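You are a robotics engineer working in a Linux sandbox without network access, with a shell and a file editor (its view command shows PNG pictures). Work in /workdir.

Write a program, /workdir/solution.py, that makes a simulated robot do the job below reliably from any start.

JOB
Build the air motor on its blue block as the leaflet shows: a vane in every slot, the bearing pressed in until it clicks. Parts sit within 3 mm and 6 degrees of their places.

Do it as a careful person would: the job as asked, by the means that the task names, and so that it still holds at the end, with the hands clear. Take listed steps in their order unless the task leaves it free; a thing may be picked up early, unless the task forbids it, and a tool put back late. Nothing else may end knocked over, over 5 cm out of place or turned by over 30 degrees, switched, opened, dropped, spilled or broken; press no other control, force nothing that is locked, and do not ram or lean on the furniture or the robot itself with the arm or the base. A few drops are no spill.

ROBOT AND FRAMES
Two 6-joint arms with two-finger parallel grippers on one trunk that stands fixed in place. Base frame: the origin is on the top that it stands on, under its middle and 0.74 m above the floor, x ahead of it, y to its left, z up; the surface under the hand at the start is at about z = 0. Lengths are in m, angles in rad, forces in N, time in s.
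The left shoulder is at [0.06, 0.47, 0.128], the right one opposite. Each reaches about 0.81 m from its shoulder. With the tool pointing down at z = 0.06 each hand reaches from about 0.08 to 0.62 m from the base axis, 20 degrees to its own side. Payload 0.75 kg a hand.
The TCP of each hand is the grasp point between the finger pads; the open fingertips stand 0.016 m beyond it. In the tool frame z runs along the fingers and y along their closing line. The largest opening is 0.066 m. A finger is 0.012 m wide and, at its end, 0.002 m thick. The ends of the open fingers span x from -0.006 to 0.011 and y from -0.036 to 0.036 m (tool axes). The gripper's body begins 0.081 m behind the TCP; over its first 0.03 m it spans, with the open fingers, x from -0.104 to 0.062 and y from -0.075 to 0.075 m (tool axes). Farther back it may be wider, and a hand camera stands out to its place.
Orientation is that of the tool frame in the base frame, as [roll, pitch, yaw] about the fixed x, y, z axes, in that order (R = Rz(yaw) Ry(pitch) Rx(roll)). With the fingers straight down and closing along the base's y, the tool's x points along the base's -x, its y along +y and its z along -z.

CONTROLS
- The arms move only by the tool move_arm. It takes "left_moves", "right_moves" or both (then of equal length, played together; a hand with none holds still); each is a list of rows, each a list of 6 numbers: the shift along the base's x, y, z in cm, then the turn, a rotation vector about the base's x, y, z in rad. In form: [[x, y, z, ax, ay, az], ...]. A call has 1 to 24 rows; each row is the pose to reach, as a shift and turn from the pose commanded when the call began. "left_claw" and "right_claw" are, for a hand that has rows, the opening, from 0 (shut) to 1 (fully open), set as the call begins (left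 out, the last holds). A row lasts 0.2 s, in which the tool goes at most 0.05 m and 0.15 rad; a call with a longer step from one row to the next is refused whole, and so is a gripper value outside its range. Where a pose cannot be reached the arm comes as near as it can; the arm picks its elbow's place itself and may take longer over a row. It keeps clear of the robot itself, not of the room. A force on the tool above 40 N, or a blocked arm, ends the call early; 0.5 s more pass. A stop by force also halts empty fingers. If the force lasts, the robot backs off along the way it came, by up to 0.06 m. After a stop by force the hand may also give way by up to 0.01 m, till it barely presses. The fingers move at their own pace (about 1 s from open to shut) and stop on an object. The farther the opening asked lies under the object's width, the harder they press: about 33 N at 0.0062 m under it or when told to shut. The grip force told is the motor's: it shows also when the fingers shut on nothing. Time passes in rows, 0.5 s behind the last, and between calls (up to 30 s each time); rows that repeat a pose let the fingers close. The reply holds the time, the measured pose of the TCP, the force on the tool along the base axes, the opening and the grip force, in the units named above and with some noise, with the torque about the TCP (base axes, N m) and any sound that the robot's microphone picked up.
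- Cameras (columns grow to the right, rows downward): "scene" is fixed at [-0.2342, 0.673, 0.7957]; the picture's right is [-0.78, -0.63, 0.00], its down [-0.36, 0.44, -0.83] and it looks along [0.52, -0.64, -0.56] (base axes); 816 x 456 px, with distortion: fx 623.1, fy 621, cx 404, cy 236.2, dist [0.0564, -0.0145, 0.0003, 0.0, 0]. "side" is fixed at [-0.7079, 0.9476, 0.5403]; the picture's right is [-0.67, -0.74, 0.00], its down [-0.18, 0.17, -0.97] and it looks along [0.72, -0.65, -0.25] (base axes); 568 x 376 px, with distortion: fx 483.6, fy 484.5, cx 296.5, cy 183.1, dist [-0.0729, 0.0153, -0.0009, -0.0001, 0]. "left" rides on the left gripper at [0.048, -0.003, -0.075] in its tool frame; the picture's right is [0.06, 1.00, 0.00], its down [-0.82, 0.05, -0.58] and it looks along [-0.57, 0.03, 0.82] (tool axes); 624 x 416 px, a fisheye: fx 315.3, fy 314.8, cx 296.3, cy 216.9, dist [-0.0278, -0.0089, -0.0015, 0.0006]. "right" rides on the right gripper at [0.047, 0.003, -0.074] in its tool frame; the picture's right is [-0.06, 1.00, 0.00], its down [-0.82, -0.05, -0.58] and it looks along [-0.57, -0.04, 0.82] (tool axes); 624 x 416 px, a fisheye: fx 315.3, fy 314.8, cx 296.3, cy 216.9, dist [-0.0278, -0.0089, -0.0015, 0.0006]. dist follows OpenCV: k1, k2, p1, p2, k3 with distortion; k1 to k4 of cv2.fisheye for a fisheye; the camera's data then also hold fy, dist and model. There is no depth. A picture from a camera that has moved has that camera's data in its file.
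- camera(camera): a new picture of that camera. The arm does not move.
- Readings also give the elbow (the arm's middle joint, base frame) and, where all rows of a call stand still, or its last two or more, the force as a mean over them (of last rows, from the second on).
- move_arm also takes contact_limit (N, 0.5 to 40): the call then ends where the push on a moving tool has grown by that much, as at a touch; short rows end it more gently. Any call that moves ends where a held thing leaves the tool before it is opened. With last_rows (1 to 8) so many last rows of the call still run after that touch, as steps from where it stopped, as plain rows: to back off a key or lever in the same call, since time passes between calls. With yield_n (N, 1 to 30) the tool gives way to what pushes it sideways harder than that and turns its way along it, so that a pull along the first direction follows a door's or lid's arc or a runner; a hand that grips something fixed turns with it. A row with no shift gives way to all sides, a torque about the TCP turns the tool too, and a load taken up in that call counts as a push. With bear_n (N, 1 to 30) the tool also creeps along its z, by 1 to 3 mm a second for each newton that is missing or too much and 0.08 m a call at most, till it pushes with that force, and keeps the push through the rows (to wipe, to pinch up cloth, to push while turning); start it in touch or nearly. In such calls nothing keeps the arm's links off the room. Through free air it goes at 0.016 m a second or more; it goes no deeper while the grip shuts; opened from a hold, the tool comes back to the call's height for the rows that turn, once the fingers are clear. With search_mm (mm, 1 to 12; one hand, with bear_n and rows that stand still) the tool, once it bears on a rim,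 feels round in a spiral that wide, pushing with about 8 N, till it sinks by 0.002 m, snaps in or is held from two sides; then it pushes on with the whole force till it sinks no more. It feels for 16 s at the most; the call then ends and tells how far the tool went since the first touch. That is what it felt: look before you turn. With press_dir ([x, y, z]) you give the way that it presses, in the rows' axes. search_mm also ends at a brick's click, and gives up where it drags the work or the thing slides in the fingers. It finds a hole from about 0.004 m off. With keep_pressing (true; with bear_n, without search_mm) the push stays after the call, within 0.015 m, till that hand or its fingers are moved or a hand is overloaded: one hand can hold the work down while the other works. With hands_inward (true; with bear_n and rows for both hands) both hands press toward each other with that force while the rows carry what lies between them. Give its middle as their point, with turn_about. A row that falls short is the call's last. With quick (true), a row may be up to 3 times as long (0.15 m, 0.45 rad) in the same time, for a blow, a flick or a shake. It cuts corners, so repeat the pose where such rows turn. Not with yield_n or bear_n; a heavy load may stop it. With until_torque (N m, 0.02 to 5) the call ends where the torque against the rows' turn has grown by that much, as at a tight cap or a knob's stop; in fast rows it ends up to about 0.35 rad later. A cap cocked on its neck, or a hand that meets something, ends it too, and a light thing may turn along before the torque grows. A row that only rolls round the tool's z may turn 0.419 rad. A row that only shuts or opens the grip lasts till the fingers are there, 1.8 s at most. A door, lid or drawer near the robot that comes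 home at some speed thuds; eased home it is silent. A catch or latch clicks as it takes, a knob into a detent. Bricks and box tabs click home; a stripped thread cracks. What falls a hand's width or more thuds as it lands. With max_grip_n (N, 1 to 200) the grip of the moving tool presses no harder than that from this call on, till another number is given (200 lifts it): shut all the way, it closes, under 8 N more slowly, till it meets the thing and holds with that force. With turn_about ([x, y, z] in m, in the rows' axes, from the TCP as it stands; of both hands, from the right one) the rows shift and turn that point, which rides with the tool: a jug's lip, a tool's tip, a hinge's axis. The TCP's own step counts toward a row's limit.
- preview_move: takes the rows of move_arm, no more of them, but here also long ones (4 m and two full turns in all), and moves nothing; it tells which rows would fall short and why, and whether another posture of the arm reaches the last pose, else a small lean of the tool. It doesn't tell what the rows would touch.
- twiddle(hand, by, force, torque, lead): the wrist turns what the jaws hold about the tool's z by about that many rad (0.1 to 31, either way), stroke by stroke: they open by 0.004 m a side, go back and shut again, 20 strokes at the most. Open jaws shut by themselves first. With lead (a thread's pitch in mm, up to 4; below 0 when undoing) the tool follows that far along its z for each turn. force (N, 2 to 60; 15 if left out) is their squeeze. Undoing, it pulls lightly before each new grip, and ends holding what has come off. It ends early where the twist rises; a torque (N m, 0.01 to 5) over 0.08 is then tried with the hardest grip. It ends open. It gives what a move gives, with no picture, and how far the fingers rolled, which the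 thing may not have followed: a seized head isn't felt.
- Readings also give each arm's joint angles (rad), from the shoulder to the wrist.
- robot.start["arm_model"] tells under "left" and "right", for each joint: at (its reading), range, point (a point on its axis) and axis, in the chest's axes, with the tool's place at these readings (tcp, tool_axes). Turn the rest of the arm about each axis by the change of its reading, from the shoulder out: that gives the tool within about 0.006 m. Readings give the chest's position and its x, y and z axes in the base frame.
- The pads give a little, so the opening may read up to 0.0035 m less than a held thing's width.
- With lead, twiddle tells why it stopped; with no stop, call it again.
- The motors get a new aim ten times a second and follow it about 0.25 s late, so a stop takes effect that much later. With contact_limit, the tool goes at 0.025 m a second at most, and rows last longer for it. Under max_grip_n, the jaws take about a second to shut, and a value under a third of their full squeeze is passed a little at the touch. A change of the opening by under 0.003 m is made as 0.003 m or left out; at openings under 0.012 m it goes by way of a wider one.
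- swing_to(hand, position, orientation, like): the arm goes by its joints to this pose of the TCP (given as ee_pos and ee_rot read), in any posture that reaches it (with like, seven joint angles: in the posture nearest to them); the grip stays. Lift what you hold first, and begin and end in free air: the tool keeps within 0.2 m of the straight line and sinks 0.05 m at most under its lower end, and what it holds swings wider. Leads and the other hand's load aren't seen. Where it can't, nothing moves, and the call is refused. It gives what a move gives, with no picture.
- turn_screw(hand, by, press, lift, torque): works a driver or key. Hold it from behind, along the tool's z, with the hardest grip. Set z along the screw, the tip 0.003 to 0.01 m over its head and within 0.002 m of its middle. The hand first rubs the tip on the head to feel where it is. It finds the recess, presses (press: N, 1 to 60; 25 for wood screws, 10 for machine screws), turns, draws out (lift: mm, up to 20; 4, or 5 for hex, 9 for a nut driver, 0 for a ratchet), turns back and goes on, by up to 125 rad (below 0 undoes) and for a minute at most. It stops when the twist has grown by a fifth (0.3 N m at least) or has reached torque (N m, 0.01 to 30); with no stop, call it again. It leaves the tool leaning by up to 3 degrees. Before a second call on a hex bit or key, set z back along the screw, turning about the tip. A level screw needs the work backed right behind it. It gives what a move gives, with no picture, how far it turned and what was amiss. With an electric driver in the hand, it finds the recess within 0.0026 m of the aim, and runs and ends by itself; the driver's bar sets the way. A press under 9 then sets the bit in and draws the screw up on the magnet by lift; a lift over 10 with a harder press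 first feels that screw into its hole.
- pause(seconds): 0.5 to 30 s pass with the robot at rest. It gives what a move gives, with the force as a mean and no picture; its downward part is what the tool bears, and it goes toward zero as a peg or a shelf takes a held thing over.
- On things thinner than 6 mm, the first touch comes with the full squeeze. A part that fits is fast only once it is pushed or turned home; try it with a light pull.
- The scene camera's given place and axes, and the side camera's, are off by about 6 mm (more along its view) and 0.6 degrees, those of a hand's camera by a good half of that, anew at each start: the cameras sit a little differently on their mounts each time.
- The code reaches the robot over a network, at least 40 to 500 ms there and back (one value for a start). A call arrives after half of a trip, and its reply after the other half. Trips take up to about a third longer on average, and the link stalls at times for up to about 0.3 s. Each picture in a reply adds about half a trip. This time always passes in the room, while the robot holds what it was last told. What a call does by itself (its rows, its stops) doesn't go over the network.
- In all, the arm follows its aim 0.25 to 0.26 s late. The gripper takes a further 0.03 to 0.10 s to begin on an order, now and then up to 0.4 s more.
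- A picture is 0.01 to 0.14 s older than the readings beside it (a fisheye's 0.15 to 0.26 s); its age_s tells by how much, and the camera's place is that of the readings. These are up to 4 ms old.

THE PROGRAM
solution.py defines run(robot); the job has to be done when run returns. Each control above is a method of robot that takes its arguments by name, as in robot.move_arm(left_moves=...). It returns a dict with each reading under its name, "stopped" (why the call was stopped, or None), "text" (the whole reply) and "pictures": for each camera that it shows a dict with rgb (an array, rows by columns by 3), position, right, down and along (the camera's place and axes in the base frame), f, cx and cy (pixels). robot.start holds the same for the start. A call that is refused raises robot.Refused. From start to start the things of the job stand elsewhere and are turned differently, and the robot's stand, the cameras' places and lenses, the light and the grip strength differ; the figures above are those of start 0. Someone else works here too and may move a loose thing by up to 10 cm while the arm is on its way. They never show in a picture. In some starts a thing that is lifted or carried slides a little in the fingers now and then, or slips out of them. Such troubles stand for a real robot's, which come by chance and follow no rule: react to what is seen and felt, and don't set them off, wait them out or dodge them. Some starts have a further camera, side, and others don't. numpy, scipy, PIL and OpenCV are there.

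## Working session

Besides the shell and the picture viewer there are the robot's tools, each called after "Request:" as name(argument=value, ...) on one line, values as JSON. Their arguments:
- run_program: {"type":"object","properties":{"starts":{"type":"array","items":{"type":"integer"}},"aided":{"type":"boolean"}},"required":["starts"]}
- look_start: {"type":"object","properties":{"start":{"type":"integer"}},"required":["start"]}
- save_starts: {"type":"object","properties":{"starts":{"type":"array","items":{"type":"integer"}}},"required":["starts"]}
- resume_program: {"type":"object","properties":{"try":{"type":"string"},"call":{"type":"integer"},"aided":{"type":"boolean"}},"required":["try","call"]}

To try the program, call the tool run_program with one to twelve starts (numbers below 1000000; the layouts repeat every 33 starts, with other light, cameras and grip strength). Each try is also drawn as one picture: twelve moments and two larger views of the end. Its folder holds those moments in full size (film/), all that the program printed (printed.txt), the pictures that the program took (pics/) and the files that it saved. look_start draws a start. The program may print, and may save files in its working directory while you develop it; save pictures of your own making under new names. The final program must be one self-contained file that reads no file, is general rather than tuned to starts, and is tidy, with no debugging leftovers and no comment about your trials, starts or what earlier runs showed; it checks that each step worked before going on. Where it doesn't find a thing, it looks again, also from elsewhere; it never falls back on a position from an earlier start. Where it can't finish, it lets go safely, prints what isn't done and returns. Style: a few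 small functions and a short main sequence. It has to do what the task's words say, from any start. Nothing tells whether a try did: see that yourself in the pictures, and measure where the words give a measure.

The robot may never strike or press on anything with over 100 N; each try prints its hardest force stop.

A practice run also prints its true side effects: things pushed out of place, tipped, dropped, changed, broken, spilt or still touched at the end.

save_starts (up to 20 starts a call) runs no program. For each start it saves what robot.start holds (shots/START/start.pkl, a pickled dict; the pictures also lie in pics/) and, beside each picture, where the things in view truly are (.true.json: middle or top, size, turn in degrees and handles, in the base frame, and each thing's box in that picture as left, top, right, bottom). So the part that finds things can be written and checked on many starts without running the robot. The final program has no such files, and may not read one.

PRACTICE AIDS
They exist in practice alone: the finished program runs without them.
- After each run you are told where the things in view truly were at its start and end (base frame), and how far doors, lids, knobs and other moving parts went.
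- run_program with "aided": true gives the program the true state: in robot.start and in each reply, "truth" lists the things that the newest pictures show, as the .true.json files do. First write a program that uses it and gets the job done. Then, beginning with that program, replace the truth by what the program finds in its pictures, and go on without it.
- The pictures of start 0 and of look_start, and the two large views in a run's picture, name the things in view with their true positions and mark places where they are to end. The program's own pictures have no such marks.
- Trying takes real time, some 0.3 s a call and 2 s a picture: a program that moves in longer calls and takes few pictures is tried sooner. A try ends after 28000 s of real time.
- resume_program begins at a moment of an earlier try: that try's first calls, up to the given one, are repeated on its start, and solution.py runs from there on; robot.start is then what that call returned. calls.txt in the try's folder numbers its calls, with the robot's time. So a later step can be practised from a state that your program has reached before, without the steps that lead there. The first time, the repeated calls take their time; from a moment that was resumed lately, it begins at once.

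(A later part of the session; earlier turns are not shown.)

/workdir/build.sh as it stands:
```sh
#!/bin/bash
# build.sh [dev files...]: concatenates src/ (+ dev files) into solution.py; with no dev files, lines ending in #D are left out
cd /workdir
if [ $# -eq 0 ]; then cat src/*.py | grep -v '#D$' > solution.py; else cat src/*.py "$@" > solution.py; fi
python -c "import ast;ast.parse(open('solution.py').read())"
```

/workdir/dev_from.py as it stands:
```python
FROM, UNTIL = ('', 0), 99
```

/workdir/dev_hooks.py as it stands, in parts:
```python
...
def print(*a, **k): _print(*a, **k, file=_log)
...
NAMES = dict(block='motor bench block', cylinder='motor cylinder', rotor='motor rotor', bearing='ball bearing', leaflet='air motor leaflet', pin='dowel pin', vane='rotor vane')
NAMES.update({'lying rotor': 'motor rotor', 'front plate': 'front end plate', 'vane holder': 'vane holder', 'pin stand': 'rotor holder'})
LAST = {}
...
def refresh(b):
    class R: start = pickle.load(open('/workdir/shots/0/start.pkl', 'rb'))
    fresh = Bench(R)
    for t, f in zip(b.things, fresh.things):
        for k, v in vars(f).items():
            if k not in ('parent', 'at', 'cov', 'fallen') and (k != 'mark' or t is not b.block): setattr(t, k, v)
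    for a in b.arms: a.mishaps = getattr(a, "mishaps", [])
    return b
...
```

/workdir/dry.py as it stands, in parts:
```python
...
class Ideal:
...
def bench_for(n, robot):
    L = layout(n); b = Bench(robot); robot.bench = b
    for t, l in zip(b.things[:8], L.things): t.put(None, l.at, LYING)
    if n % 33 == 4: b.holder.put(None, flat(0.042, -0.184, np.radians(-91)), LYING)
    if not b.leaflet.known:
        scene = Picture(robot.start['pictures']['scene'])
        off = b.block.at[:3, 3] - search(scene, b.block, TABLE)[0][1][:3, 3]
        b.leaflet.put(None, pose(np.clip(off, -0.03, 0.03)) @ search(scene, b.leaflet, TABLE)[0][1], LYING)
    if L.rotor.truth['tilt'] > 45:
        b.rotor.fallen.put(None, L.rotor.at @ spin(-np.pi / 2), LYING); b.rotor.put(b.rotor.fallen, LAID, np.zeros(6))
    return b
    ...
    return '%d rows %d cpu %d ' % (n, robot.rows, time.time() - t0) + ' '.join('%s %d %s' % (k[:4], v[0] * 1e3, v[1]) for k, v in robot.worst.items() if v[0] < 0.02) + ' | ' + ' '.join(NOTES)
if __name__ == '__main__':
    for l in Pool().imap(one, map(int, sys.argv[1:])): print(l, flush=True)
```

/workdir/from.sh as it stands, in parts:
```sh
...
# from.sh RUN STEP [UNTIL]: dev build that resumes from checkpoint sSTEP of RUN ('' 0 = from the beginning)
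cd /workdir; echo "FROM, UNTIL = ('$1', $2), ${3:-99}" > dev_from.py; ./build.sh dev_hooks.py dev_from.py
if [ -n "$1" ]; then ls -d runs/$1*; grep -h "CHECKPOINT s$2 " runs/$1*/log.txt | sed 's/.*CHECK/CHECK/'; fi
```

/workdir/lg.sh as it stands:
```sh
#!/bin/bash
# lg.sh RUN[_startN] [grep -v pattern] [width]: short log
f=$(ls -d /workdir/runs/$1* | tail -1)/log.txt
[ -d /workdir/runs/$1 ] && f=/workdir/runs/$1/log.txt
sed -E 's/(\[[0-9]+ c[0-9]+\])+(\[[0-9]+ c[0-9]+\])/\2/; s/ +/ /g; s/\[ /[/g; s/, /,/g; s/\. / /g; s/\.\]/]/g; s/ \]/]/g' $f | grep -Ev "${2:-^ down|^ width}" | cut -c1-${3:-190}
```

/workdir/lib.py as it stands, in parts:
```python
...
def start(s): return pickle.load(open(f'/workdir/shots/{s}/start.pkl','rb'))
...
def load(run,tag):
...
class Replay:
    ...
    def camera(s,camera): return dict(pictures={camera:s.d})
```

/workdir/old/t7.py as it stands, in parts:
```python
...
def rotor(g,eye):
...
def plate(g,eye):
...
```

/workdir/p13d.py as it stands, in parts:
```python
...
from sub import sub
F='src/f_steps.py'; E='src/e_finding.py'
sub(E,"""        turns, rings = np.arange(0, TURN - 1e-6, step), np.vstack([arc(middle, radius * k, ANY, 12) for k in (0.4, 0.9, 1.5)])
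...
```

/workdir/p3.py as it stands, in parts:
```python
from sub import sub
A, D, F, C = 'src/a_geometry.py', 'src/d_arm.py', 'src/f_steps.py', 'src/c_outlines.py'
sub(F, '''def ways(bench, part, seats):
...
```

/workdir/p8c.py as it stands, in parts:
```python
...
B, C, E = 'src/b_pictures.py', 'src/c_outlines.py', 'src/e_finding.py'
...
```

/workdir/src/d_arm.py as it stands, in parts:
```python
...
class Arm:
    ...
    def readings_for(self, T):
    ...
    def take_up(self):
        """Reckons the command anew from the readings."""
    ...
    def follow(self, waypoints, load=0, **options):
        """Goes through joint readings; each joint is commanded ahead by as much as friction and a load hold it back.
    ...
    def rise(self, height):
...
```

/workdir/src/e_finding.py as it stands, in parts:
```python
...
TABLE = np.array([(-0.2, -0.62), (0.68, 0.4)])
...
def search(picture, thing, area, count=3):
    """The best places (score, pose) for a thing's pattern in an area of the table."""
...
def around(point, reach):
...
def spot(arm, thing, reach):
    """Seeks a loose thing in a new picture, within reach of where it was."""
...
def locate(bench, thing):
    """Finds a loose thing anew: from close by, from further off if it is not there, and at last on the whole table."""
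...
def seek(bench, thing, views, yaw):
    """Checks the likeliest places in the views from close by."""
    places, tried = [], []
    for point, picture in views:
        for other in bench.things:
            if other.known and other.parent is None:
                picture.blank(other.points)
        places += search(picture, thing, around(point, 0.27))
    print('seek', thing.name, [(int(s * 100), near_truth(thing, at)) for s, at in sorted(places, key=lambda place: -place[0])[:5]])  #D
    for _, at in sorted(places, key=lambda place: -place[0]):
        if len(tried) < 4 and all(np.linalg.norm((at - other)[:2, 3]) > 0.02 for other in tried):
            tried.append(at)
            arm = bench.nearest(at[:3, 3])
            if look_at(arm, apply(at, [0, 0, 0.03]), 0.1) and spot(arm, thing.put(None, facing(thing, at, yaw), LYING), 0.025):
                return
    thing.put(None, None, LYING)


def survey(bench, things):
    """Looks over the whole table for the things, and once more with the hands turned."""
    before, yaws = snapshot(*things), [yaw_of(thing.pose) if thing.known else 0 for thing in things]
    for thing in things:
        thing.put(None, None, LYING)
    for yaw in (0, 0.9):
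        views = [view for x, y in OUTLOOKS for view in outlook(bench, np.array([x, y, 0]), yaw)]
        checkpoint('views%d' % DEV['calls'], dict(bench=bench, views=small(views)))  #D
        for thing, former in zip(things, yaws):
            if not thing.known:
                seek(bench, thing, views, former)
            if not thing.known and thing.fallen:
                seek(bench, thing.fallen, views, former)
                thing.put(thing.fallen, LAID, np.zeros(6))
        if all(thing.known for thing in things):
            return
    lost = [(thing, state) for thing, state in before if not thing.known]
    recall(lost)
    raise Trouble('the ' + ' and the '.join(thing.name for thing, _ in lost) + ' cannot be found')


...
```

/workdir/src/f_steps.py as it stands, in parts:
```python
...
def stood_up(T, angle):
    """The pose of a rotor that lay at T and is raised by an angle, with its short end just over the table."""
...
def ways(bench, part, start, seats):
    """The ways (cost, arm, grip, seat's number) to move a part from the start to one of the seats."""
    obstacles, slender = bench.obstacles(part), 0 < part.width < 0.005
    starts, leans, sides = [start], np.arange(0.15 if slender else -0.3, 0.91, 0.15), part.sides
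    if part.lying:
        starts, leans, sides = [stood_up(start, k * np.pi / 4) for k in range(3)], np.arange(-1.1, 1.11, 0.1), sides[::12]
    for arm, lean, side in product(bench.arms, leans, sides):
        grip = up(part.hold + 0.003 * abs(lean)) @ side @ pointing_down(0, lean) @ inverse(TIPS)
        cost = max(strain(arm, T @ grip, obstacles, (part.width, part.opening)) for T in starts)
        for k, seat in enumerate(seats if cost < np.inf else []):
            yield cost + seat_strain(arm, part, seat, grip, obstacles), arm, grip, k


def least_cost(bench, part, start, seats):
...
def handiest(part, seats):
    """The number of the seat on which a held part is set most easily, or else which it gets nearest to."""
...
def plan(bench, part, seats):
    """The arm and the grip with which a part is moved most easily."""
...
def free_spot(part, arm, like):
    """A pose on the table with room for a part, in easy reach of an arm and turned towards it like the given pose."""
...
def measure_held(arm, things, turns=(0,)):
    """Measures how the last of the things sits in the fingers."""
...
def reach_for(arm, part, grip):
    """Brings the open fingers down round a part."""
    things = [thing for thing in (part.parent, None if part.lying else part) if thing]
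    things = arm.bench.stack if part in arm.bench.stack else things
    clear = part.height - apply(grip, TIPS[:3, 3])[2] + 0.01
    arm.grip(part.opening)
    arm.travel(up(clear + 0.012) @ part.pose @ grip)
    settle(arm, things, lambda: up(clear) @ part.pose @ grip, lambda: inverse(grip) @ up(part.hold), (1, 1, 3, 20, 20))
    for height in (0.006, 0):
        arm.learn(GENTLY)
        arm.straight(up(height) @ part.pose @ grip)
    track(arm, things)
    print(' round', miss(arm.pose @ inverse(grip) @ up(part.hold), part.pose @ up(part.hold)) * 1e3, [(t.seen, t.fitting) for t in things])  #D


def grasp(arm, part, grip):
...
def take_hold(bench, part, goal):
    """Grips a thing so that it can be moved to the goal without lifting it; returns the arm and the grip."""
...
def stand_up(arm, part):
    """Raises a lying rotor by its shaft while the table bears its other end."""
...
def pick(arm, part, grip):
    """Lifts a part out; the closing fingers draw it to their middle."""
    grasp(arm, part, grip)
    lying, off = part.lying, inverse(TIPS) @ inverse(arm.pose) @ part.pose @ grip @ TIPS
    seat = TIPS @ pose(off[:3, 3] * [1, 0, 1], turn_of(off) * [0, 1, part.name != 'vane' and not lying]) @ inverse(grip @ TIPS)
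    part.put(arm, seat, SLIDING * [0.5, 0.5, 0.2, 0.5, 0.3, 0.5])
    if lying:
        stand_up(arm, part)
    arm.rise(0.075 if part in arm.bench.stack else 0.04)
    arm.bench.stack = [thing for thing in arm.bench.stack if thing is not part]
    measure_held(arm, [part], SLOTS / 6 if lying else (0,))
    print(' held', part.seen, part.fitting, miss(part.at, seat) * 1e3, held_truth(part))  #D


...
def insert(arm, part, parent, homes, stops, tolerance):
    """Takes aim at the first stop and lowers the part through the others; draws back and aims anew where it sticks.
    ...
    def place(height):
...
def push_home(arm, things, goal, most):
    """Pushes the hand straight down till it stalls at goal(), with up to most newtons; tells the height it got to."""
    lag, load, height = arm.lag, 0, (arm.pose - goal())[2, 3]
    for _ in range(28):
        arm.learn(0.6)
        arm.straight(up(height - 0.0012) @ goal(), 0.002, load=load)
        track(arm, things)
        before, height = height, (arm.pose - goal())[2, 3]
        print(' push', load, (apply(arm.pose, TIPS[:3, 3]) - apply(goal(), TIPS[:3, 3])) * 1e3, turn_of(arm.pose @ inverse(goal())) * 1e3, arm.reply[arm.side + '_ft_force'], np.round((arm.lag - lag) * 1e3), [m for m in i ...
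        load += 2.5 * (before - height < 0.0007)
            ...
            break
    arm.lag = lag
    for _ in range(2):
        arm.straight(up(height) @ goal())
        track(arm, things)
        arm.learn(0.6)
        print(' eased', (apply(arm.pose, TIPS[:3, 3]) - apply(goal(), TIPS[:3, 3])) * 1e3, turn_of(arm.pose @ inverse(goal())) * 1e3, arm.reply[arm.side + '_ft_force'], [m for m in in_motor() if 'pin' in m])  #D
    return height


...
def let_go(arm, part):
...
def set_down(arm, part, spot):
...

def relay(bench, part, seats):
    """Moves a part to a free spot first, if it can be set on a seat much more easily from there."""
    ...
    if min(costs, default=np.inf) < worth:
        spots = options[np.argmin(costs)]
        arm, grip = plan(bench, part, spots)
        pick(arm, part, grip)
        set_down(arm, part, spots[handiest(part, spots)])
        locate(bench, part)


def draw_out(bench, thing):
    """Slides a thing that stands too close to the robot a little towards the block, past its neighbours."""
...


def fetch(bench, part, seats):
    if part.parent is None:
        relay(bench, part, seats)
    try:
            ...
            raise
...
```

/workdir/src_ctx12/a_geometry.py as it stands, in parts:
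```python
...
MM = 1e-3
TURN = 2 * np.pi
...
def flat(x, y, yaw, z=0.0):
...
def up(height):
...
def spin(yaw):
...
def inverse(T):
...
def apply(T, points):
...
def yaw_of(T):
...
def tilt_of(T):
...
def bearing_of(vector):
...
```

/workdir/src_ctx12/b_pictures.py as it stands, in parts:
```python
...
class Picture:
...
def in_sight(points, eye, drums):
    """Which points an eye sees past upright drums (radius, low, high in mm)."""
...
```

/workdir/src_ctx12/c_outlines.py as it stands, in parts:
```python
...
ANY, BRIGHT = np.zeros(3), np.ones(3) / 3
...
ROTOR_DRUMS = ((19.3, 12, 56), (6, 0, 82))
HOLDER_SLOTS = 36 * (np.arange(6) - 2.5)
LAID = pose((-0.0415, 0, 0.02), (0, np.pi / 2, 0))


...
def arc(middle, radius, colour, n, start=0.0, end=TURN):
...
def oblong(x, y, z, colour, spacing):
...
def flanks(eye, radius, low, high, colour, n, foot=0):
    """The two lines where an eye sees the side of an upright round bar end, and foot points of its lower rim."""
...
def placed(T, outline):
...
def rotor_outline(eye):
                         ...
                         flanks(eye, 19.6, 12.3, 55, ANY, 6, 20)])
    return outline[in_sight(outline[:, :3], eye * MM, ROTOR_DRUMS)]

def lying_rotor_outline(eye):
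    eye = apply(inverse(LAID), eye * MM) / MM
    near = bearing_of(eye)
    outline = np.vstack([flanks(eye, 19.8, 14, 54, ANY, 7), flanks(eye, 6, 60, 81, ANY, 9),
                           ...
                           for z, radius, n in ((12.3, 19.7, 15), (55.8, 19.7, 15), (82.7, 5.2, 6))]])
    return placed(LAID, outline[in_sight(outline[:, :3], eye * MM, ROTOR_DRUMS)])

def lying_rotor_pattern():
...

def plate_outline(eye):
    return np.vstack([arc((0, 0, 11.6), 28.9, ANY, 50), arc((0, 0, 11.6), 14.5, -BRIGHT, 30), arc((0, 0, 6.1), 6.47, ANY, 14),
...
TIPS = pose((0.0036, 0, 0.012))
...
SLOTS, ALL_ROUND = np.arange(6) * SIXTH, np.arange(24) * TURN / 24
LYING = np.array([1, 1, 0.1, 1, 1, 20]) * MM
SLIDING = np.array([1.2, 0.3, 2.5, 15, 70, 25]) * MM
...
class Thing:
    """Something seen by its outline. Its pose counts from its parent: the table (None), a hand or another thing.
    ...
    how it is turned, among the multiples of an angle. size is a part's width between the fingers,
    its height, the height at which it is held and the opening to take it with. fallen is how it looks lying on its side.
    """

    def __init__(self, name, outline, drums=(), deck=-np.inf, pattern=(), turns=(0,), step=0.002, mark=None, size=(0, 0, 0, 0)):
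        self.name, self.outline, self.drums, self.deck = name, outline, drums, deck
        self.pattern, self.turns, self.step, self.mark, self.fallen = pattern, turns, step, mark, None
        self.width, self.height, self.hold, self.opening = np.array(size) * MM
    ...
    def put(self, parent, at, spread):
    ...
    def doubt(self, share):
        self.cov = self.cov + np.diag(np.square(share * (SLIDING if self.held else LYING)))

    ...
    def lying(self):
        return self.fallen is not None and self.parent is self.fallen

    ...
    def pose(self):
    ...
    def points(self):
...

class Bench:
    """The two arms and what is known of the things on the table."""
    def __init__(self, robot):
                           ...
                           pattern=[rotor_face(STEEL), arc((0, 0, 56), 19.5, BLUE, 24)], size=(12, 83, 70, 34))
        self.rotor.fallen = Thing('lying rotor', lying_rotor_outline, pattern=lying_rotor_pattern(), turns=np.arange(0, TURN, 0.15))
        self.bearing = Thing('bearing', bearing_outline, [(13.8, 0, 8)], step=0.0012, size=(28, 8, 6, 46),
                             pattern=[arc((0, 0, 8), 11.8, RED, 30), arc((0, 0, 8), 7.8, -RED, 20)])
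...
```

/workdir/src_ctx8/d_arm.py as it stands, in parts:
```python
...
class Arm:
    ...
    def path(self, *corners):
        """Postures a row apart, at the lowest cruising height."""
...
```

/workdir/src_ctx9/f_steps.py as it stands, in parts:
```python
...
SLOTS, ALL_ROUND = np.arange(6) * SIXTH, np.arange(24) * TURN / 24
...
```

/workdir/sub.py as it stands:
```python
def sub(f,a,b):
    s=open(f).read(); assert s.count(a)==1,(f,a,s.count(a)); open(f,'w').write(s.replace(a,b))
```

View /workdir/v/a.png

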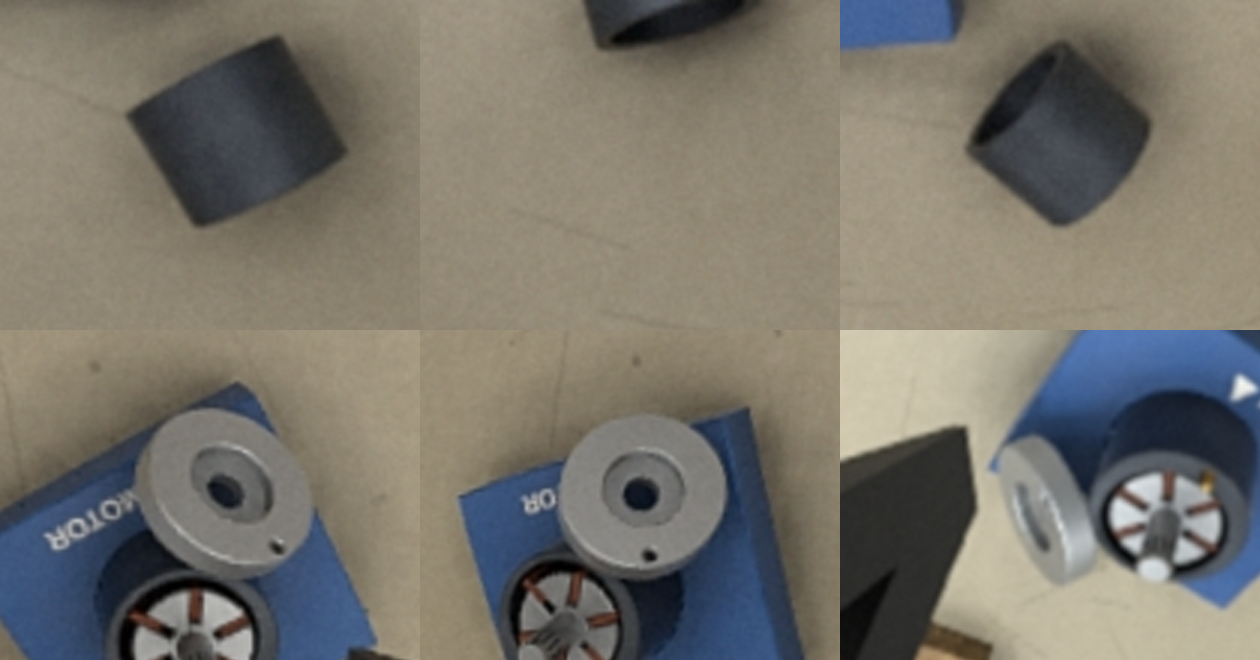

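```bash
cd /workdir && cat > p13e.py <<'EOF'
import sys; sys.path.insert(0,'.')
from sub import sub
F='src/f_steps.py'; E='src/e_finding.py'; C='src/c_outlines.py'
sub(E,'''    for _ in range(2):
        scene = Picture(bench.robot.camera(camera='scene')['pictures']['scene'])
        for thing in (bench.leaflet, bench.block):
            thing.put(None, search(scene, thing, TABLE)[0][1], LYING)
''','''    places = {bench.leaflet: [], bench.block: []}
    for _ in range(2):
        scene = Picture(bench.robot.camera(camera='scene')['pictures']['scene'])
        for thing, found in places.items():
            found += search(scene, thing, TABLE)
            thing.put(None, max(found, key=first)[1], LYING)
''')
sub(C,'''def plate_outline(eye):''','''def lying_cylinder_outline(eye):
    near = bearing_of(eye)
    ends = [arc((0, 0, z), 28.9, ANY, 24, near - 1.35, near + 1.35) for z in (0, 45) if (eye[2] - z) * (z - 1) < 0]
    faces = [arc((0, 0, z), 28.9, ANY, 24, near + 1.45, near + TURN - 1.45) for z in (0, 45) if (eye[2] - z) * (z - 1) >= 0]
    return np.vstack([flanks(eye, 29, 1, 44, ANY, 16), *ends, *faces])


def plate_outline(eye):''')
sub(C,'''    eye = apply(inverse(LAID), eye * MM) / MM
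''','')
sub(C,"    return placed(LAID, outline[in_sight(outline[:, :3], eye * MM, ROTOR_DRUMS)])","    return outline[in_sight(outline[:, :3], eye * MM, ROTOR_DRUMS)]")
sub(C,"LAID = pose((-0.0415, 0, 0.02), (0, np.pi / 2, 0))\n","")
sub(C,"fallen is how it looks lying on its side.","fallen lists how it may lie other than upright.")
sub(C,"self.fallen = pattern, turns, step, mark, None","self.fallen = pattern, turns, step, mark, []")
sub(C,'''    """

    def __init__(self, name, outline, drums''','''    """

    play = LYING

    def __init__(self, name, outline, drums''')
sub(C,"(SLIDING if self.held else LYING)))","(SLIDING if self.held else self.play)))")
sub(C,"return self.fallen is not None and self.parent is self.fallen","return self.parent in self.fallen")
sub(C,'''class Bench:''','''class Fallen(Thing):
    """The look of a part that has tipped over by an angle, with its foot at a place. Its flat pattern tips with it."""

    def __init__(self, name, outline, foot, angle, pattern):
        self.laid = pose(np.array(foot) * MM, (0, angle, 0))
        if angle < np.pi / 2:
            self.play, pattern = np.array([2, 2, 5, 1, 100, 100]) * MM, [placed(self.laid, np.vstack(pattern))]
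            pattern[0][:, 2] = pattern[0][:, 2].round(2)
        super().__init__(name, partial(self.tipped, outline), pattern=pattern, turns=np.arange(0, TURN, 0.15))

    def tipped(self, outline, eye):
        return placed(self.laid, outline(apply(inverse(self.laid), eye * MM) / MM))


class Bench:''')
sub(C,'''        self.rotor.fallen = Thing('lying rotor', lying_rotor_outline, pattern=lying_rotor_pattern(), turns=np.arange(0, TURN, 0.15))
''','''        self.rotor.fallen = [Fallen('lying rotor', lying_rotor_outline, (-41.5, 0, 20), np.pi / 2, lying_rotor_pattern())]
        self.cylinder.fallen = [Fallen('lying cylinder', lying_cylinder_outline, (-22.5, 0, 29), np.pi / 2, [
            oblong(x, y, 29, -BRIGHT, 5) for x, y in ((23, 29), (27, 32))])]
        self.plate.fallen = [Fallen('leaning plate', plate_outline, (0, 0, z), angle, self.plate.pattern)
                             for z, angle in ((54, 0.8), (18, 0.7), (10, 0.35))]
''')
sub(E,'''            if not thing.known and thing.fallen:
                seek(bench, thing.fallen, views, former)
                thing.put(thing.fallen, LAID, np.zeros(6))
''','''            for fallen in thing.fallen:
                if not thing.known:
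                    seek(bench, fallen, views, former)
                    thing.put(fallen, fallen.laid, np.zeros(6))
''')
sub(E,"            if other.known and other.parent is None:","            if other.known and other.parent is None and other not in bench.stack[:-2]:")
sub(F,'''        starts, leans, sides = [stood_up(start, k * np.pi / 4) for k in range(3)], np.arange(-1.1, 1.11, 0.1), sides[::12]
''','''        leans, sides = np.arange(-1.1, 1.11, 0.1), sides[::12]
        starts += [stood_up(start, angle) for angle in (np.pi / 4, np.pi / 2) if part is bench.rotor]
''')
sub(F,"    clear = part.height - apply(grip, TIPS[:3, 3])[2] + 0.01","    clear = part.points[:, 2].max() - (part.pose @ grip @ TIPS)[2, 3] + 0.01")
sub(F,'''def draw_out(''','''def set_upright(bench, part):
    """Stands a part that has fallen over on a free spot."""
    spots = [free_spot(part, arm, bench.block.pose @ spin(yaw)) for arm in bench.arms for yaw in ALL_ROUND[::2]]
    arm, grip = plan(bench, part, spots)
    grasp(arm, part, grip)
    part.put(arm, inverse(grip), SLIDING)
    arm.rise(0.05)
    set_down(arm, part, spots[handiest(part, spots)])
    locate(bench, part)


def draw_out(''')
sub(F,'''    if part.parent is None:
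        relay''','''    if part.lying and part is not bench.rotor:
        set_upright(bench, part)
    if part.parent is None:
        relay''')
sub('dry.py',"b.rotor.fallen.put(None, L.rotor.at @ spin(-np.pi / 2), LYING); b.rotor.put(b.rotor.fallen, LAID, np.zeros(6))","f = b.rotor.fallen[0]; f.put(None, L.rotor.at @ spin(-np.pi / 2), LYING); b.rotor.put(f, f.laid, np.zeros(6))")
sub('dev_hooks.py',"'lying rotor': 'motor rotor',","'lying rotor': 'motor rotor', 'lying cylinder': 'motor cylinder', 'leaning plate': 'front end plate',")
sub('dev_hooks.py',"if k not in ('parent', 'at', 'cov', 'fallen') and","if k not in ('parent', 'at', 'cov') and (k != 'fallen' or not isinstance(t.fallen, list)) and")
EOF
python p13e.py; cat > t57.py <<'EOF'
from lib import *
class R: start = start(0)
b=Bench(R)
for run,tags,P,part in (('061_start128',('views238','views283','views343'),(0.3,0.091),b.cylinder),('061_start117',('views616','views661'),(0.274,-0.092),b.plate)):
  for tag in tags:
    st=load(run,tag)
    for f in part.fallen:
        pl=sorted([p for pt,pic in st['views'] for p in search(pic,f,around(pt,.27))],key=lambda p:-p[0])[:7]
        print(tag,f.name,[(int(s*100),int(np.linalg.norm(at[:2,3]-P)*1e3),int(np.degrees(yaw_of(at)))) for s,at in pl])
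EOF
time OMP_NUM_THREADS=1 python t57.py
```

```text
views238 lying cylinder [(65, 16, 25), (61, 321, 0), (57, 338, 0), (57, 322, 94), (56, 39, -153), (55, 20, -153), (54, 215, -42)]
views283 lying cylinder [(76, 15, 25), (67, 317, 85), (65, 14, -153), (62, 13, 25), (61, 26, 34), (59, 337, -84), (57, 226, 60)]
views343 lying cylinder [(64, 16, 25), (63, 319, 0), (57, 339, 0), (56, 40, 25), (55, 22, 25), (54, 225, -102), (54, 320, 94)]
views616 leaning plate [(30, 244, -24), (30, 76, 17), (29, 240, -16), (29, 92, 0), (28, 238, -170), (28, 102, -93), (28, 311, -50)]
views616 leaning plate [(33, 286, -84), (30, 80, -110), (30, 299, 146), (30, 263, -162), (30, 60, 0), (30, 82, -170), (29, 272, -16)]
views616 leaning plate [(40, 67, -127), (36, 58, 51), (34, 84, -24), (34, 265, -162), (33, 65, -84), (33, 99, -136), (31, 64, -93)]
views661 leaning plate [(31, 364, -119), (30, 244, -24), (30, 52, -16), (30, 86, 34), (29, 4, -153), (29, 104, -93), (29, 67, -24)]
views661 leaning plate [(33, 98, 8), (32, 67, -16), (32, 79, -119), (31, 271, -16), (30, 75, -42), (30, 371, -127), (30, 297, 154)]
views661 leaning plate [(40, 66, -59), (34, 62, -50), (33, 103, 8), (33, 82, -24), (32, 100, -110), (32, 369, -153), (32, 78, -50)]
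real	0m50.695s
user	0m50.445s
sys	0m0.240s
```

```bash
cd /workdir && cat > p13f.py <<'EOF'
import sys; sys.path.insert(0,'.')
from sub import sub
C='src/c_outlines.py'
sub(C,'''        self.plate.fallen = [Fallen('leaning plate', plate_outline, (0, 0, z), angle, self.plate.pattern)
                             for z, angle in ((54, 0.8), (18, 0.7), (10, 0.35))]
''','''        self.plate.fallen = [Fallen('leaning plate', plate_outline, (0, 0, z), angle, [
            arc((0, 0, 12), 29, BRIGHT, 30), arc((0, 0, 12), 14.5, -BRIGHT, 14), arc((0, 0, 6), 6.5, -BRIGHT, 14)])
            for z, angle in ((54, 0.8), (18, 0.7), (10, 0.35))]
''')
EOF
python p13f.py; sed -i "s/('061_start128',('views238','views283','views343'),(0.3,0.091),b.cylinder),//; s/b.plate)):/b.plate),):/" t57.py; OMP_NUM_THREADS=1 python t57.py
cat > t58.py <<'EOF'
from dry import *
def one(k):
    rng=np.random.default_rng(k); n=int(rng.integers(33))
    robot = Ideal(n); robot.travelling = False; b = bench_for(n, robot); B = b.block.pose; out=[]
    for part in (b.cylinder,b.rotor):
        f=part.fallen[0]; f.put(None,flat(*(part.pose[:2,3]+rng.normal(size=2)*.02),rng.uniform(0,TURN)),LYING); part.put(f,f.laid,np.zeros(6))
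        seats=[B@flat(0,0,y,0.0203) for y in ALL_ROUND] if part is b.rotor else [free_spot(part, arm, B @ spin(yaw)) for arm in b.arms for yaw in ALL_ROUND[::2]]
        out.append(round(float(least_cost(b,part,part.pose,seats)),1))
    return out
if __name__=='__main__':
    R=np.array(Pool().map(one,range(30))); print(np.sort(R,0).T)
EOF
OMP_NUM_THREADS=1 python t58.py
```

```text
views616 leaning plate [(71, 6, -145), (70, 4, -145), (68, 4, -145), (44, 4, -110), (39, 256, -76), (38, 26, 25), (35, 269, 51)]
views616 leaning plate [(60, 33, -136), (59, 16, -136), (57, 16, -170), (46, 26, -119), (44, 277, -67), (39, 278, 51), (38, 282, 85)]
views616 leaning plate [(63, 18, -110), (59, 20, -162), (56, 43, -170), (43, 299, -59), (43, 69, 25), (42, 32, -127), (42, 280, 68)]
views661 leaning plate [(66, 4, -145), (64, 6, -145), (64, 6, -145), (53, 6, -153), (36, 363, -110), (36, 309, -153), (35, 260, -93)]
views661 leaning plate [(60, 14, -145), (58, 28, -136), (54, 33, -136), (50, 26, -179), (44, 290, -102), (40, 306, -145), (38, 436, 68)]
views661 leaning plate [(60, 14, -110), (59, 32, -110), (52, 294, -84), (50, 43, -93), (50, 33, -179), (41, 56, -42), (39, 52, -119)]
[[3.1 3.1 3.2 3.2 3.3 3.3 3.3 3.3 3.4 3.4 3.5 3.5 3.5 3.5 3.7 3.7 3.7 3.8 3.9 4.2 4.3 4.4 4.6 4.6 4.7 5.  inf inf inf inf]
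 [3.2 3.3 3.3 3.3 3.5 3.5 3.5 3.6 3.9 4.  4.1 4.3 4.9 5.2 5.4 5.6 inf inf inf inf inf inf inf inf inf inf inf inf inf inf]]
```

```bash
cd /workdir && cat > p13g.py <<'EOF'
import sys; sys.path.insert(0,'.')
from sub import sub
F='src/f_steps.py'
sub(F,"for angle in (np.pi / 4, np.pi / 2) if part is bench.rotor]","for angle in (np.pi / 4, np.pi / 2) if part is bench.rotor and tilt_of(seats[0]) < 1]")
a=open(F).read(); i=a.index('def set_upright('); j=a.index('def draw_out(')
a=a[:i]+'''def swing_round(bench, part, seats):
    """Turns a lying part on the table if it cannot be stood up as it lies."""
    def turned(angle):
        return part.parent.pose @ spin(angle) @ part.at

    if least_cost(bench, part, part.pose, seats) == np.inf:
        turn = min((0.7, -0.7, 1.4, -1.4, 2.1, -2.1), key=lambda turn: 0.3 * abs(turn) + least_cost(bench, part, turned(turn), seats)
                   + 0.2 * least_cost(bench, part, part.pose, [turned(turn)]))
        print(' swing', turn)  #D
        arm, grip = take_hold(bench, part, turned(turn))
        arm.follow([arm.readings_for(up(0.001) @ turned(angle) @ grip) for angle in np.linspace(0, turn, 20)])
        part.parent.put(None, part.parent.pose @ spin(turn), LYING)
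        let_go(arm, part)
        locate(bench, part.parent)


def set_upright(bench, part):
    """Stands a part that has fallen over on a free spot."""
    spots = [free_spot(part, arm, bench.block.pose @ spin(yaw)) for arm in bench.arms for yaw in ALL_ROUND[::2]]
    swing_round(bench, part, spots)
    arm, grip = plan(bench, part, spots)
    grasp(arm, part, grip)
    part.put(arm, inverse(grip), SLIDING)
    arm.rise(0.05)
    set_down(arm, part, spots[handiest(part, spots)])
    locate(bench, part)


'''+a[j:]; open(F,'w').write(a)
sub(F,'''    if part.lying and part is not bench.rotor:
        set_upright(bench, part)
''','''    if part.lying and part is bench.rotor:
        swing_round(bench, part, seats)
    elif part.lying:
        set_upright(bench, part)
''')
sub('t58.py',"        out.append(round(float(least_cost(b,part,part.pose,seats)),1))","""        with suppress(Trouble): swing_round(b,part,seats)
        out.append(round(float(least_cost(b,part,part.pose,seats)),1))
        if out[-1]==np.inf: print(n,part.name,part.pose[:2,3],B[:2,3],flush=True)
        part.put(None,None,LYING)""")
EOF
python p13g.py; time OMP_NUM_THREADS=1 timeout 570 python t58.py
```

```text
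23 rotor [0.25 0.21] [0.29 0.05]
31 rotor [0.32 0.06] [ 0.22 -0.14]
23 rotor [0.29 0.15] [0.29 0.05]
4 rotor [0.07 0.16] [ 0.16 -0.15]
24 rotor [0.13 0.04] [ 0.32 -0.1 ]
30 cylinder [ 0.32 -0.04] [0.18 0.07]
12 cylinder [ 0.25 -0.12] [ 0.2  -0.22]
16 rotor [0.32 0.08] [0.25 0.09]
28 cylinder [-0.01  0.2 ] [ 0.18 -0.01]
[[3.1 3.1 3.1 3.2 3.2 3.3 3.3 3.3 3.3 3.4 3.4 3.5 3.5 3.5 3.5 3.7 3.7 3.7 3.8 3.9 4.2 4.3 4.4 4.6 4.6 4.7 5.  inf inf inf]
 [3.2 3.2 3.3 3.3 3.3 3.5 3.5 3.5 3.5 3.5 3.5 3.5 3.6 3.7 3.9 3.9 4.  4.1 4.3 4.5 5.2 5.4 5.5 5.6 inf inf inf inf inf inf]]
real	1m10.958s
user	2m9.544s
sys	0m0.626s
```

```bash
cd /workdir && cat > p13h.py <<'EOF'
import sys; sys.path.insert(0,'.')
from sub import sub
F='src/f_steps.py'
sub(F,'''    swing_round(bench, part, spots)
    arm, grip = plan(bench, part, spots)
    grasp(arm, part, grip)
    part.put(arm, inverse(grip), SLIDING)
    arm.rise(0.05)
    set_down(arm, part, spots[handiest(part, spots)])
    locate(bench, part)
''','''    swing_round(bench, part, spots)
    shift(bench, part, spots)
''')
sub(F,'''        spots = options[np.argmin(costs)]
        arm, grip = plan(bench, part, spots)
        pick(arm, part, grip)
        set_down(arm, part, spots[handiest(part, spots)])
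        locate(bench, part)
''','''        shift(bench, part, options[np.argmin(costs)])
''')
sub(F,'''def relay(''','''def shift(bench, part, spots):
    """Moves a part to the handiest of some spots on the table."""
    arm, grip = plan(bench, part, spots)
    pick(arm, part, grip)
    set_down(arm, part, spots[handiest(part, spots)])
    locate(bench, part)


def relay(''')
a=open(F).read().replace('shift(bench, part,','carry_to(bench, part,'); open(F,'w').write(a)
sub(F,'''    if part.lying and part is bench.rotor:
        swing_round(bench, part, seats)
    elif part.lying:
''','''    if part.lying and (part.mark or least_cost(bench, part, part.pose, seats) == np.inf):
''')
sub(F,'''    if lying:
        stand_up(arm, part)''','''    if lying and part is arm.bench.rotor:
        stand_up(arm, part)''')
sub(F,'''    measure_held(arm, [part], SLOTS / 6 if lying else (0,))
''','''    if not (lying and part.mark):
        measure_held(arm, [part], SLOTS / 6 if lying else (0,))
''')
sub('t58.py',"[B@flat(0,0,y,0.0203) for y in ALL_ROUND] if part is b.rotor else ","")
EOF
python p13h.py; OMP_NUM_THREADS=1 timeout 570 python t58.py | tail -2; cat > dev_lost.py <<'EOF'


_refresh = refresh
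def refresh(b):
    b = _refresh(b)
    for arm in b.arms:
        arm.reply = b.robot.start; arm.command = arm.reading; arm.take_up(); arm.parked = False
    return b
EOF
grep -n "SLIP\|left the tool" -A3 runs/061_start128/log.txt | grep -o "c[0-9]*\]" ; awk -F, '$1+0>=0' runs/061_start128/moves.txt | grep -A8 True | tail -9 | cut -c1-90; grep -A8 True runs/061_start117/moves.txt | cut -c1-90
```

```text
[[3.1 3.1 3.1 3.2 3.2 3.3 3.3 3.3 3.3 3.4 3.4 3.5 3.5 3.5 3.5 3.7 3.7 3.7 3.8 3.9 4.2 4.3 4.4 4.6 4.6 4.7 5.  inf inf inf]
 [3.2 3.2 3.3 3.3 3.3 3.3 3.3 3.3 3.3 3.4 3.5 3.5 3.5 3.5 3.5 3.5 3.8 3.9 4.1 4.2 5.3 5.4 5.7 5.7 inf inf inf inf inf inf]]
(193, 'left', 24, 485.4, [0.929, 0.372, 0.0, 1.251, -0.014, 1.19, -2.152], [6.1, -8.3, 4.9
(195, 'right', 2, 487.2, [-0.463, -0.497, 0.0, 1.676, -0.003, 1.902, -0.009], [1.5, -0.6, 
(196, 'right', 2, 488.5, [-0.463, -0.497, 0.0, 1.676, -0.003, 1.902, -0.009], [1.4, 0.1, 2
(197, 'left', 2, 489.9, [0.929, 0.372, 0.0, 1.251, -0.014, 1.189, -2.152], [6.0, -8.1, 5.2
(198, 'left', 2, 491.8, [0.929, 0.372, 0.0, 1.253, -0.016, 1.19, -2.152], [4.1, -4.7, 2.5]
(199, 'left', 24, 497.5, [0.887, 0.478, 0.0, 1.011, 0.086, 1.459, -0.058], [-9.7, 10.8, -4
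(200, 'left', 9, 500.2, [0.887, 0.52, 0.0, 1.112, 0.086, 1.367, -0.066], [2.6, -3.6, 5.3],
(202, 'left', 16, 504.8, [0.873, 0.307, 0.0, 1.096, 0.112, 1.464, -0.087], [12.0, -15.1, 7
(204, 'left', 24, 511.1, [0.885, 0.307, 0.0, 1.155, 0.087, 1.408, 0.932], [12.7, -13.9, 7.
(572, 'right', 16, 1100.5, [0.977, 0.147, 0.0, 1.522, 0.194, 1.304, 2.14], [-0.5, 0.4, 0.5
(574, 'right', 2, 1101.8, [0.977, 0.147, 0.0, 1.522, 0.194, 1.302, 2.14], [1.8, 2.7, 2.6],
(575, 'right', 2, 1103.5, [0.977, 0.147, 0.0, 1.522, 0.194, 1.306, 2.14], [-4.1, -4.5, -3.
(576, 'left', 2, 1104.5, [-0.464, -0.508, 0.0, 1.679, 0.002, 1.906, -0.009], [-0.5, 0.6, -
(577, 'left', 2, 1105.5, [-0.464, -0.508, 0.0, 1.679, 0.002, 1.906, -0.009], [-0.9, 1.4, -
(578, 'right', 24, 1111.0, [1.054, 0.298, 0.0, 1.384, 0.03, 1.463, 0.035], [0.3, 1.6, 2.3]
(579, 'right', 6, 1112.7, [1.058, 0.309, 0.0, 1.461, 0.035, 1.379, 0.035], [1.3, 3.1, 5.5]
(581, 'right', 16, 1116.7, [1.073, 0.293, 0.0, 1.114, -0.002, 1.719, 0.052], [10.3, 18.1, 
(583, 'right', 19, 1121.3, [1.066, 0.279, 0.0, 1.194, 0.016, 1.658, -0.948], [9.4, 16.6, 7
```

```bash
cd /workdir && echo "FROM, UNTIL = ('061_start128', 4), 5" > dev_from.py; ./build.sh dev_hooks.py dev_from.py dev_lost.py
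```

```text
(no output)
```

Request:
resume_program(try="061_start128", call=198, aided=true)

```text
start 128: the program ran to its end; ended at 876 s after 157 calls; force stops 0; side effects: none; picture: runs/065_start128/film.png
truly, at the start (base frame, m): motor bench block middle [0.177, 0.034, 0.017], turned 163.0 degrees; motor cylinder middle [0.394, 0.058, 0.023], turned -16.0 degrees; dowel pin middle [0.119, 0.25, 0.039], turned -84.0 degrees; motor rotor middle [0.108, 0.177, 0.042], turned 30.0 degrees; rotor vane middle [0.083, -0.087, 0.028], turned 30.0 degrees; rotor vane middle [0.101, -0.118, 0.028], turned 30.0 degrees; rotor vane middle [0.119, -0.149, 0.028], turned 30.0 degrees; rotor vane middle [0.137, -0.18, 0.028], turned 30.0 degrees; rotor vane middle [0.155, -0.211, 0.028], turned 30.0 degrees; rotor vane middle [0.174, -0.243, 0.028], turned 30.0 degrees; front end plate middle [0.296, -0.153, 0.006], turned 13.0 degrees; ball bearing middle [0.31, -0.345, 0.004], turned 137.0 degrees; air motor leaflet middle [0.57, 0.093, 0.133], turned -90.0 degrees; vane holder middle [0.128, -0.165, 0.009], turned -60.0 degrees; rotor holder middle [0.115, 0.288, 0.01], turned -84.0 degrees
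truly, at the end (base frame, m): motor bench block middle [0.177, 0.034, 0.017], turned 163.0 degrees; motor cylinder middle [0.176, 0.035, 0.053], turned -16.0 degrees; dowel pin middle [0.17, 0.011, 0.048], turned 46.0 degrees; motor rotor middle [0.108, 0.177, 0.042], turned 30.0 degrees; rotor vane middle [0.083, -0.087, 0.028], turned 30.0 degrees; rotor vane middle [0.101, -0.118, 0.028], turned 30.0 degrees; rotor vane middle [0.119, -0.149, 0.028], turned 30.0 degrees; rotor vane middle [0.137, -0.18, 0.028], turned 30.0 degrees; rotor vane middle [0.155, -0.211, 0.028], turned 30.0 degrees; rotor vane middle [0.174, -0.243, 0.028], turned 30.0 degrees; front end plate middle [0.296, -0.153, 0.006], turned 13.0 degrees; ball bearing middle [0.31, -0.345, 0.004], turned 137.0 degrees; rotor holder middle [0.115, 0.288, 0.01], turned -84.0 degrees
```

```bash
cd /workdir && sed -i 's/sed -E .s\/(\\\[\[0-9\]+ c/sed -E '"'"'s\/np.float64\\(([^)]*)\\)\/\\1\/g; s\/(\\[[0-9]+ c/' lg.sh; ./lg.sh 065 'CHECK|push|eased|settle|^ truth' 150 | head -60
```

```text
STEP set_cylinder
MOVED motor cylinder [0.291,0.11,0.029] 115.0 -> [0.302,0.087,0.029] 115.0 90
 spot cylinder False 0 0 [0 0] true-off [82 -24] -131
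 spot cylinder False 0 0 [0 0] true-off [82 -24] -131
 spot cylinder False 0 0 [0 0] true-off [82 -24] -131
seek cylinder [(33,19),(31,337),(30,18),(29,21),(26,331)]
 guesses cylinder [0.6,0.17,0.22]
 spot cylinder False 0 0 [0 0] true-off [-14 13] 155
 spot cylinder False 0 0 [0 0] true-off [-314 -123] 65
 spot cylinder False 0 0 [0 0] true-off [-316 -97] 20
 spot cylinder False 0 0 [0 0] true-off [-298 -77] 155
seek lying cylinder [(66,16),(62,320),(57,38),(57,322),(56,339)]
 guesses lying cylinder [0.6,0.94]
[1 c210] spot lying cylinder True 80 79 [1.81 0.91] true-off [-12 8] -90
plan cylinder left 3.22 lean 0.9 [-0.68 0.58 1.51 -0.73 1.32 -0.84] [-0.81 0.63 1.53 -1.2 0.95 2.02]
[4 c219] round [0.87 0.15 -0.41 3.36 8.52] [(78,58)]
 width 0.0576 28.6
 held 0 0 [0 0 0 0 0] true [12 -9 -1] tilt 90
 down [-0.61 -0.51 9.67 3.57 -4.9] 1.7 true [13 -8 -3] tilt 179
 down [-0.37 0.68 3.68 0.33 -2.95] 2.8 true [13 -8 -3] tilt 179
 down [1.21 1.57 3.12 11.16 7.42] 6.0 true [13 -7 -3] tilt 180
 down [1.16 1.55 2.96 12.04 10.41] 9.0 true [13 -7 -2] tilt 180
 guesses cylinder [0.6,0.79,0.79]
[5 c235] spot cylinder True 147 120 [3.08 -6.13] true-off [-11 3] -180
 relay cylinder [2.2 2.28] 1.3 [array([0.4 ,-0.35]),array([0.29,-0.02])]
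plan cylinder right 2.0 lean 0.15 [1.03 0.53 1.44 0.13 1.05 -0.77] [1.31 0.57 1.27 0.12 1.19 -0.77]
[8 c243] round [-0.74 1.02 -0.62 1.02 -6.95] [(136,96)]
 width 0.0576 27.8
[10 c246] guesses cylinder [0.7,0.62,0.62,0.23,0.62,0.62,0.24,-0.03]
 held 125 95 [0.1 -0 -0.27 4.25 -6.78] true [11 -3 1] tilt 179
[12 c248] guesses cylinder [0.71,0.64,0.63,0.2,0.63,0.64,0.23,-0.01]
 peek cylinder 125 96 [0.04 -0.03 -0.04 1.09 -0.9] true [12 -4 -2] tilt 179 (43,42,array([-0.39,23.93,82.89]))
[14 c250] guesses cylinder [0.71,0.63,0.63,0.24,0.63,0.64,0.1,-0.04]
 peek cylinder 125 99 [-0.01 0.02 0.06 0.88 1.82] true [12 -5 -1] tilt 179 (43,40,array([-0.39,24.78,83.36]))
[19 c260] lower cylinder 49.9 [0.9 -0.2 0.6 0.1 0.8] 0.3 [(76,69),(125,93)] true [12 -4 -0] tilt 179
[20 c262] lower cylinder 44.9 [0.7 -0.4 0.6 0.5 2.5] 0.0 [(76,71),(125,91)] true [13 -4 -0] tilt 179
[21 c264] lower cylinder 40.9 [0.1 0.1 -2.7 4.6 2.5] 0.0 [(72,66),(125,100)] true [12 -4 -1] tilt 179
[22 c266] lower cylinder 35.9 [-0.6 1 -0.4 4.5 -4.5] -4.2 [(68,66),(125,96)] true [12 -4 -0] tilt 179
[23 c268] lower cylinder 27.9 [-0.2 -0.3 2.5 3.9 -0.9] 0.4 [(67,64),(125,94)] true [12 -4 -1] tilt 179
[24 c270] lower cylinder 22.0 [-0.2 -0.1 0.1 5.3 -0.1] -0.8 [(63,58),(125,99)] true [12 -4 -1] tilt 179
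[25 c272] lower cylinder 9.0 [0.4 0 1.1 1.9 3.6] 0.2 [(58,57),(125,93)] true [12 -5 -1] tilt 179
[26 c274] lower cylinder 2.0 [0.5 -0 1.1 1.2 4.2] -0.3 [(55,53),(125,85)] true [12 -5 -1] tilt 179
[27 c276] lower cylinder -3.0 [0.5 -0.2 2.5 3.1 4.5] 6.8 [(56,53),(97,64)] true [12 -5 -0] tilt 180
[29 c282] placed cylinder [0.36 0.24 -0.22 0.33 1.78] [(60,60),(13,4),(110,82)] ['cyl [1 0 53] -179/180','pin [1 24 48] -117/0',[]]
STEP press_pin
 guesses block [0.6,0.95]
[30 c287] spot block True 77 77 [0.18 5.4] true-off [-12 9] 0
plan pin right 1.66 lean 0.15 [1.36 0.44 1.39 -0.01 1.15 0.11] [1.36 0.44 1.39 -0.01 1.15 0.11]
[31 c293] wide [('block',72,36),('pin',13,1),('cylinder',66,16)][32 c293] -> [0.24 -7.76 0.04] [(77,68),(13,9),(72,55)]
[34 c298] round [0.43 0.54 -0.22 6.78 3.09] [(70,60),(2,1),(46,32)]
 pressed pin -0.00031988651349763864 ['cyl [1 -1 53] -179/180','pin [0 24 48] -117/1',[]]
END 312 389 cam 63 move 288 cpu 40 ['cyl [1 -1 53] -179/180','pin [0 24 48] -117/1',[]]
```

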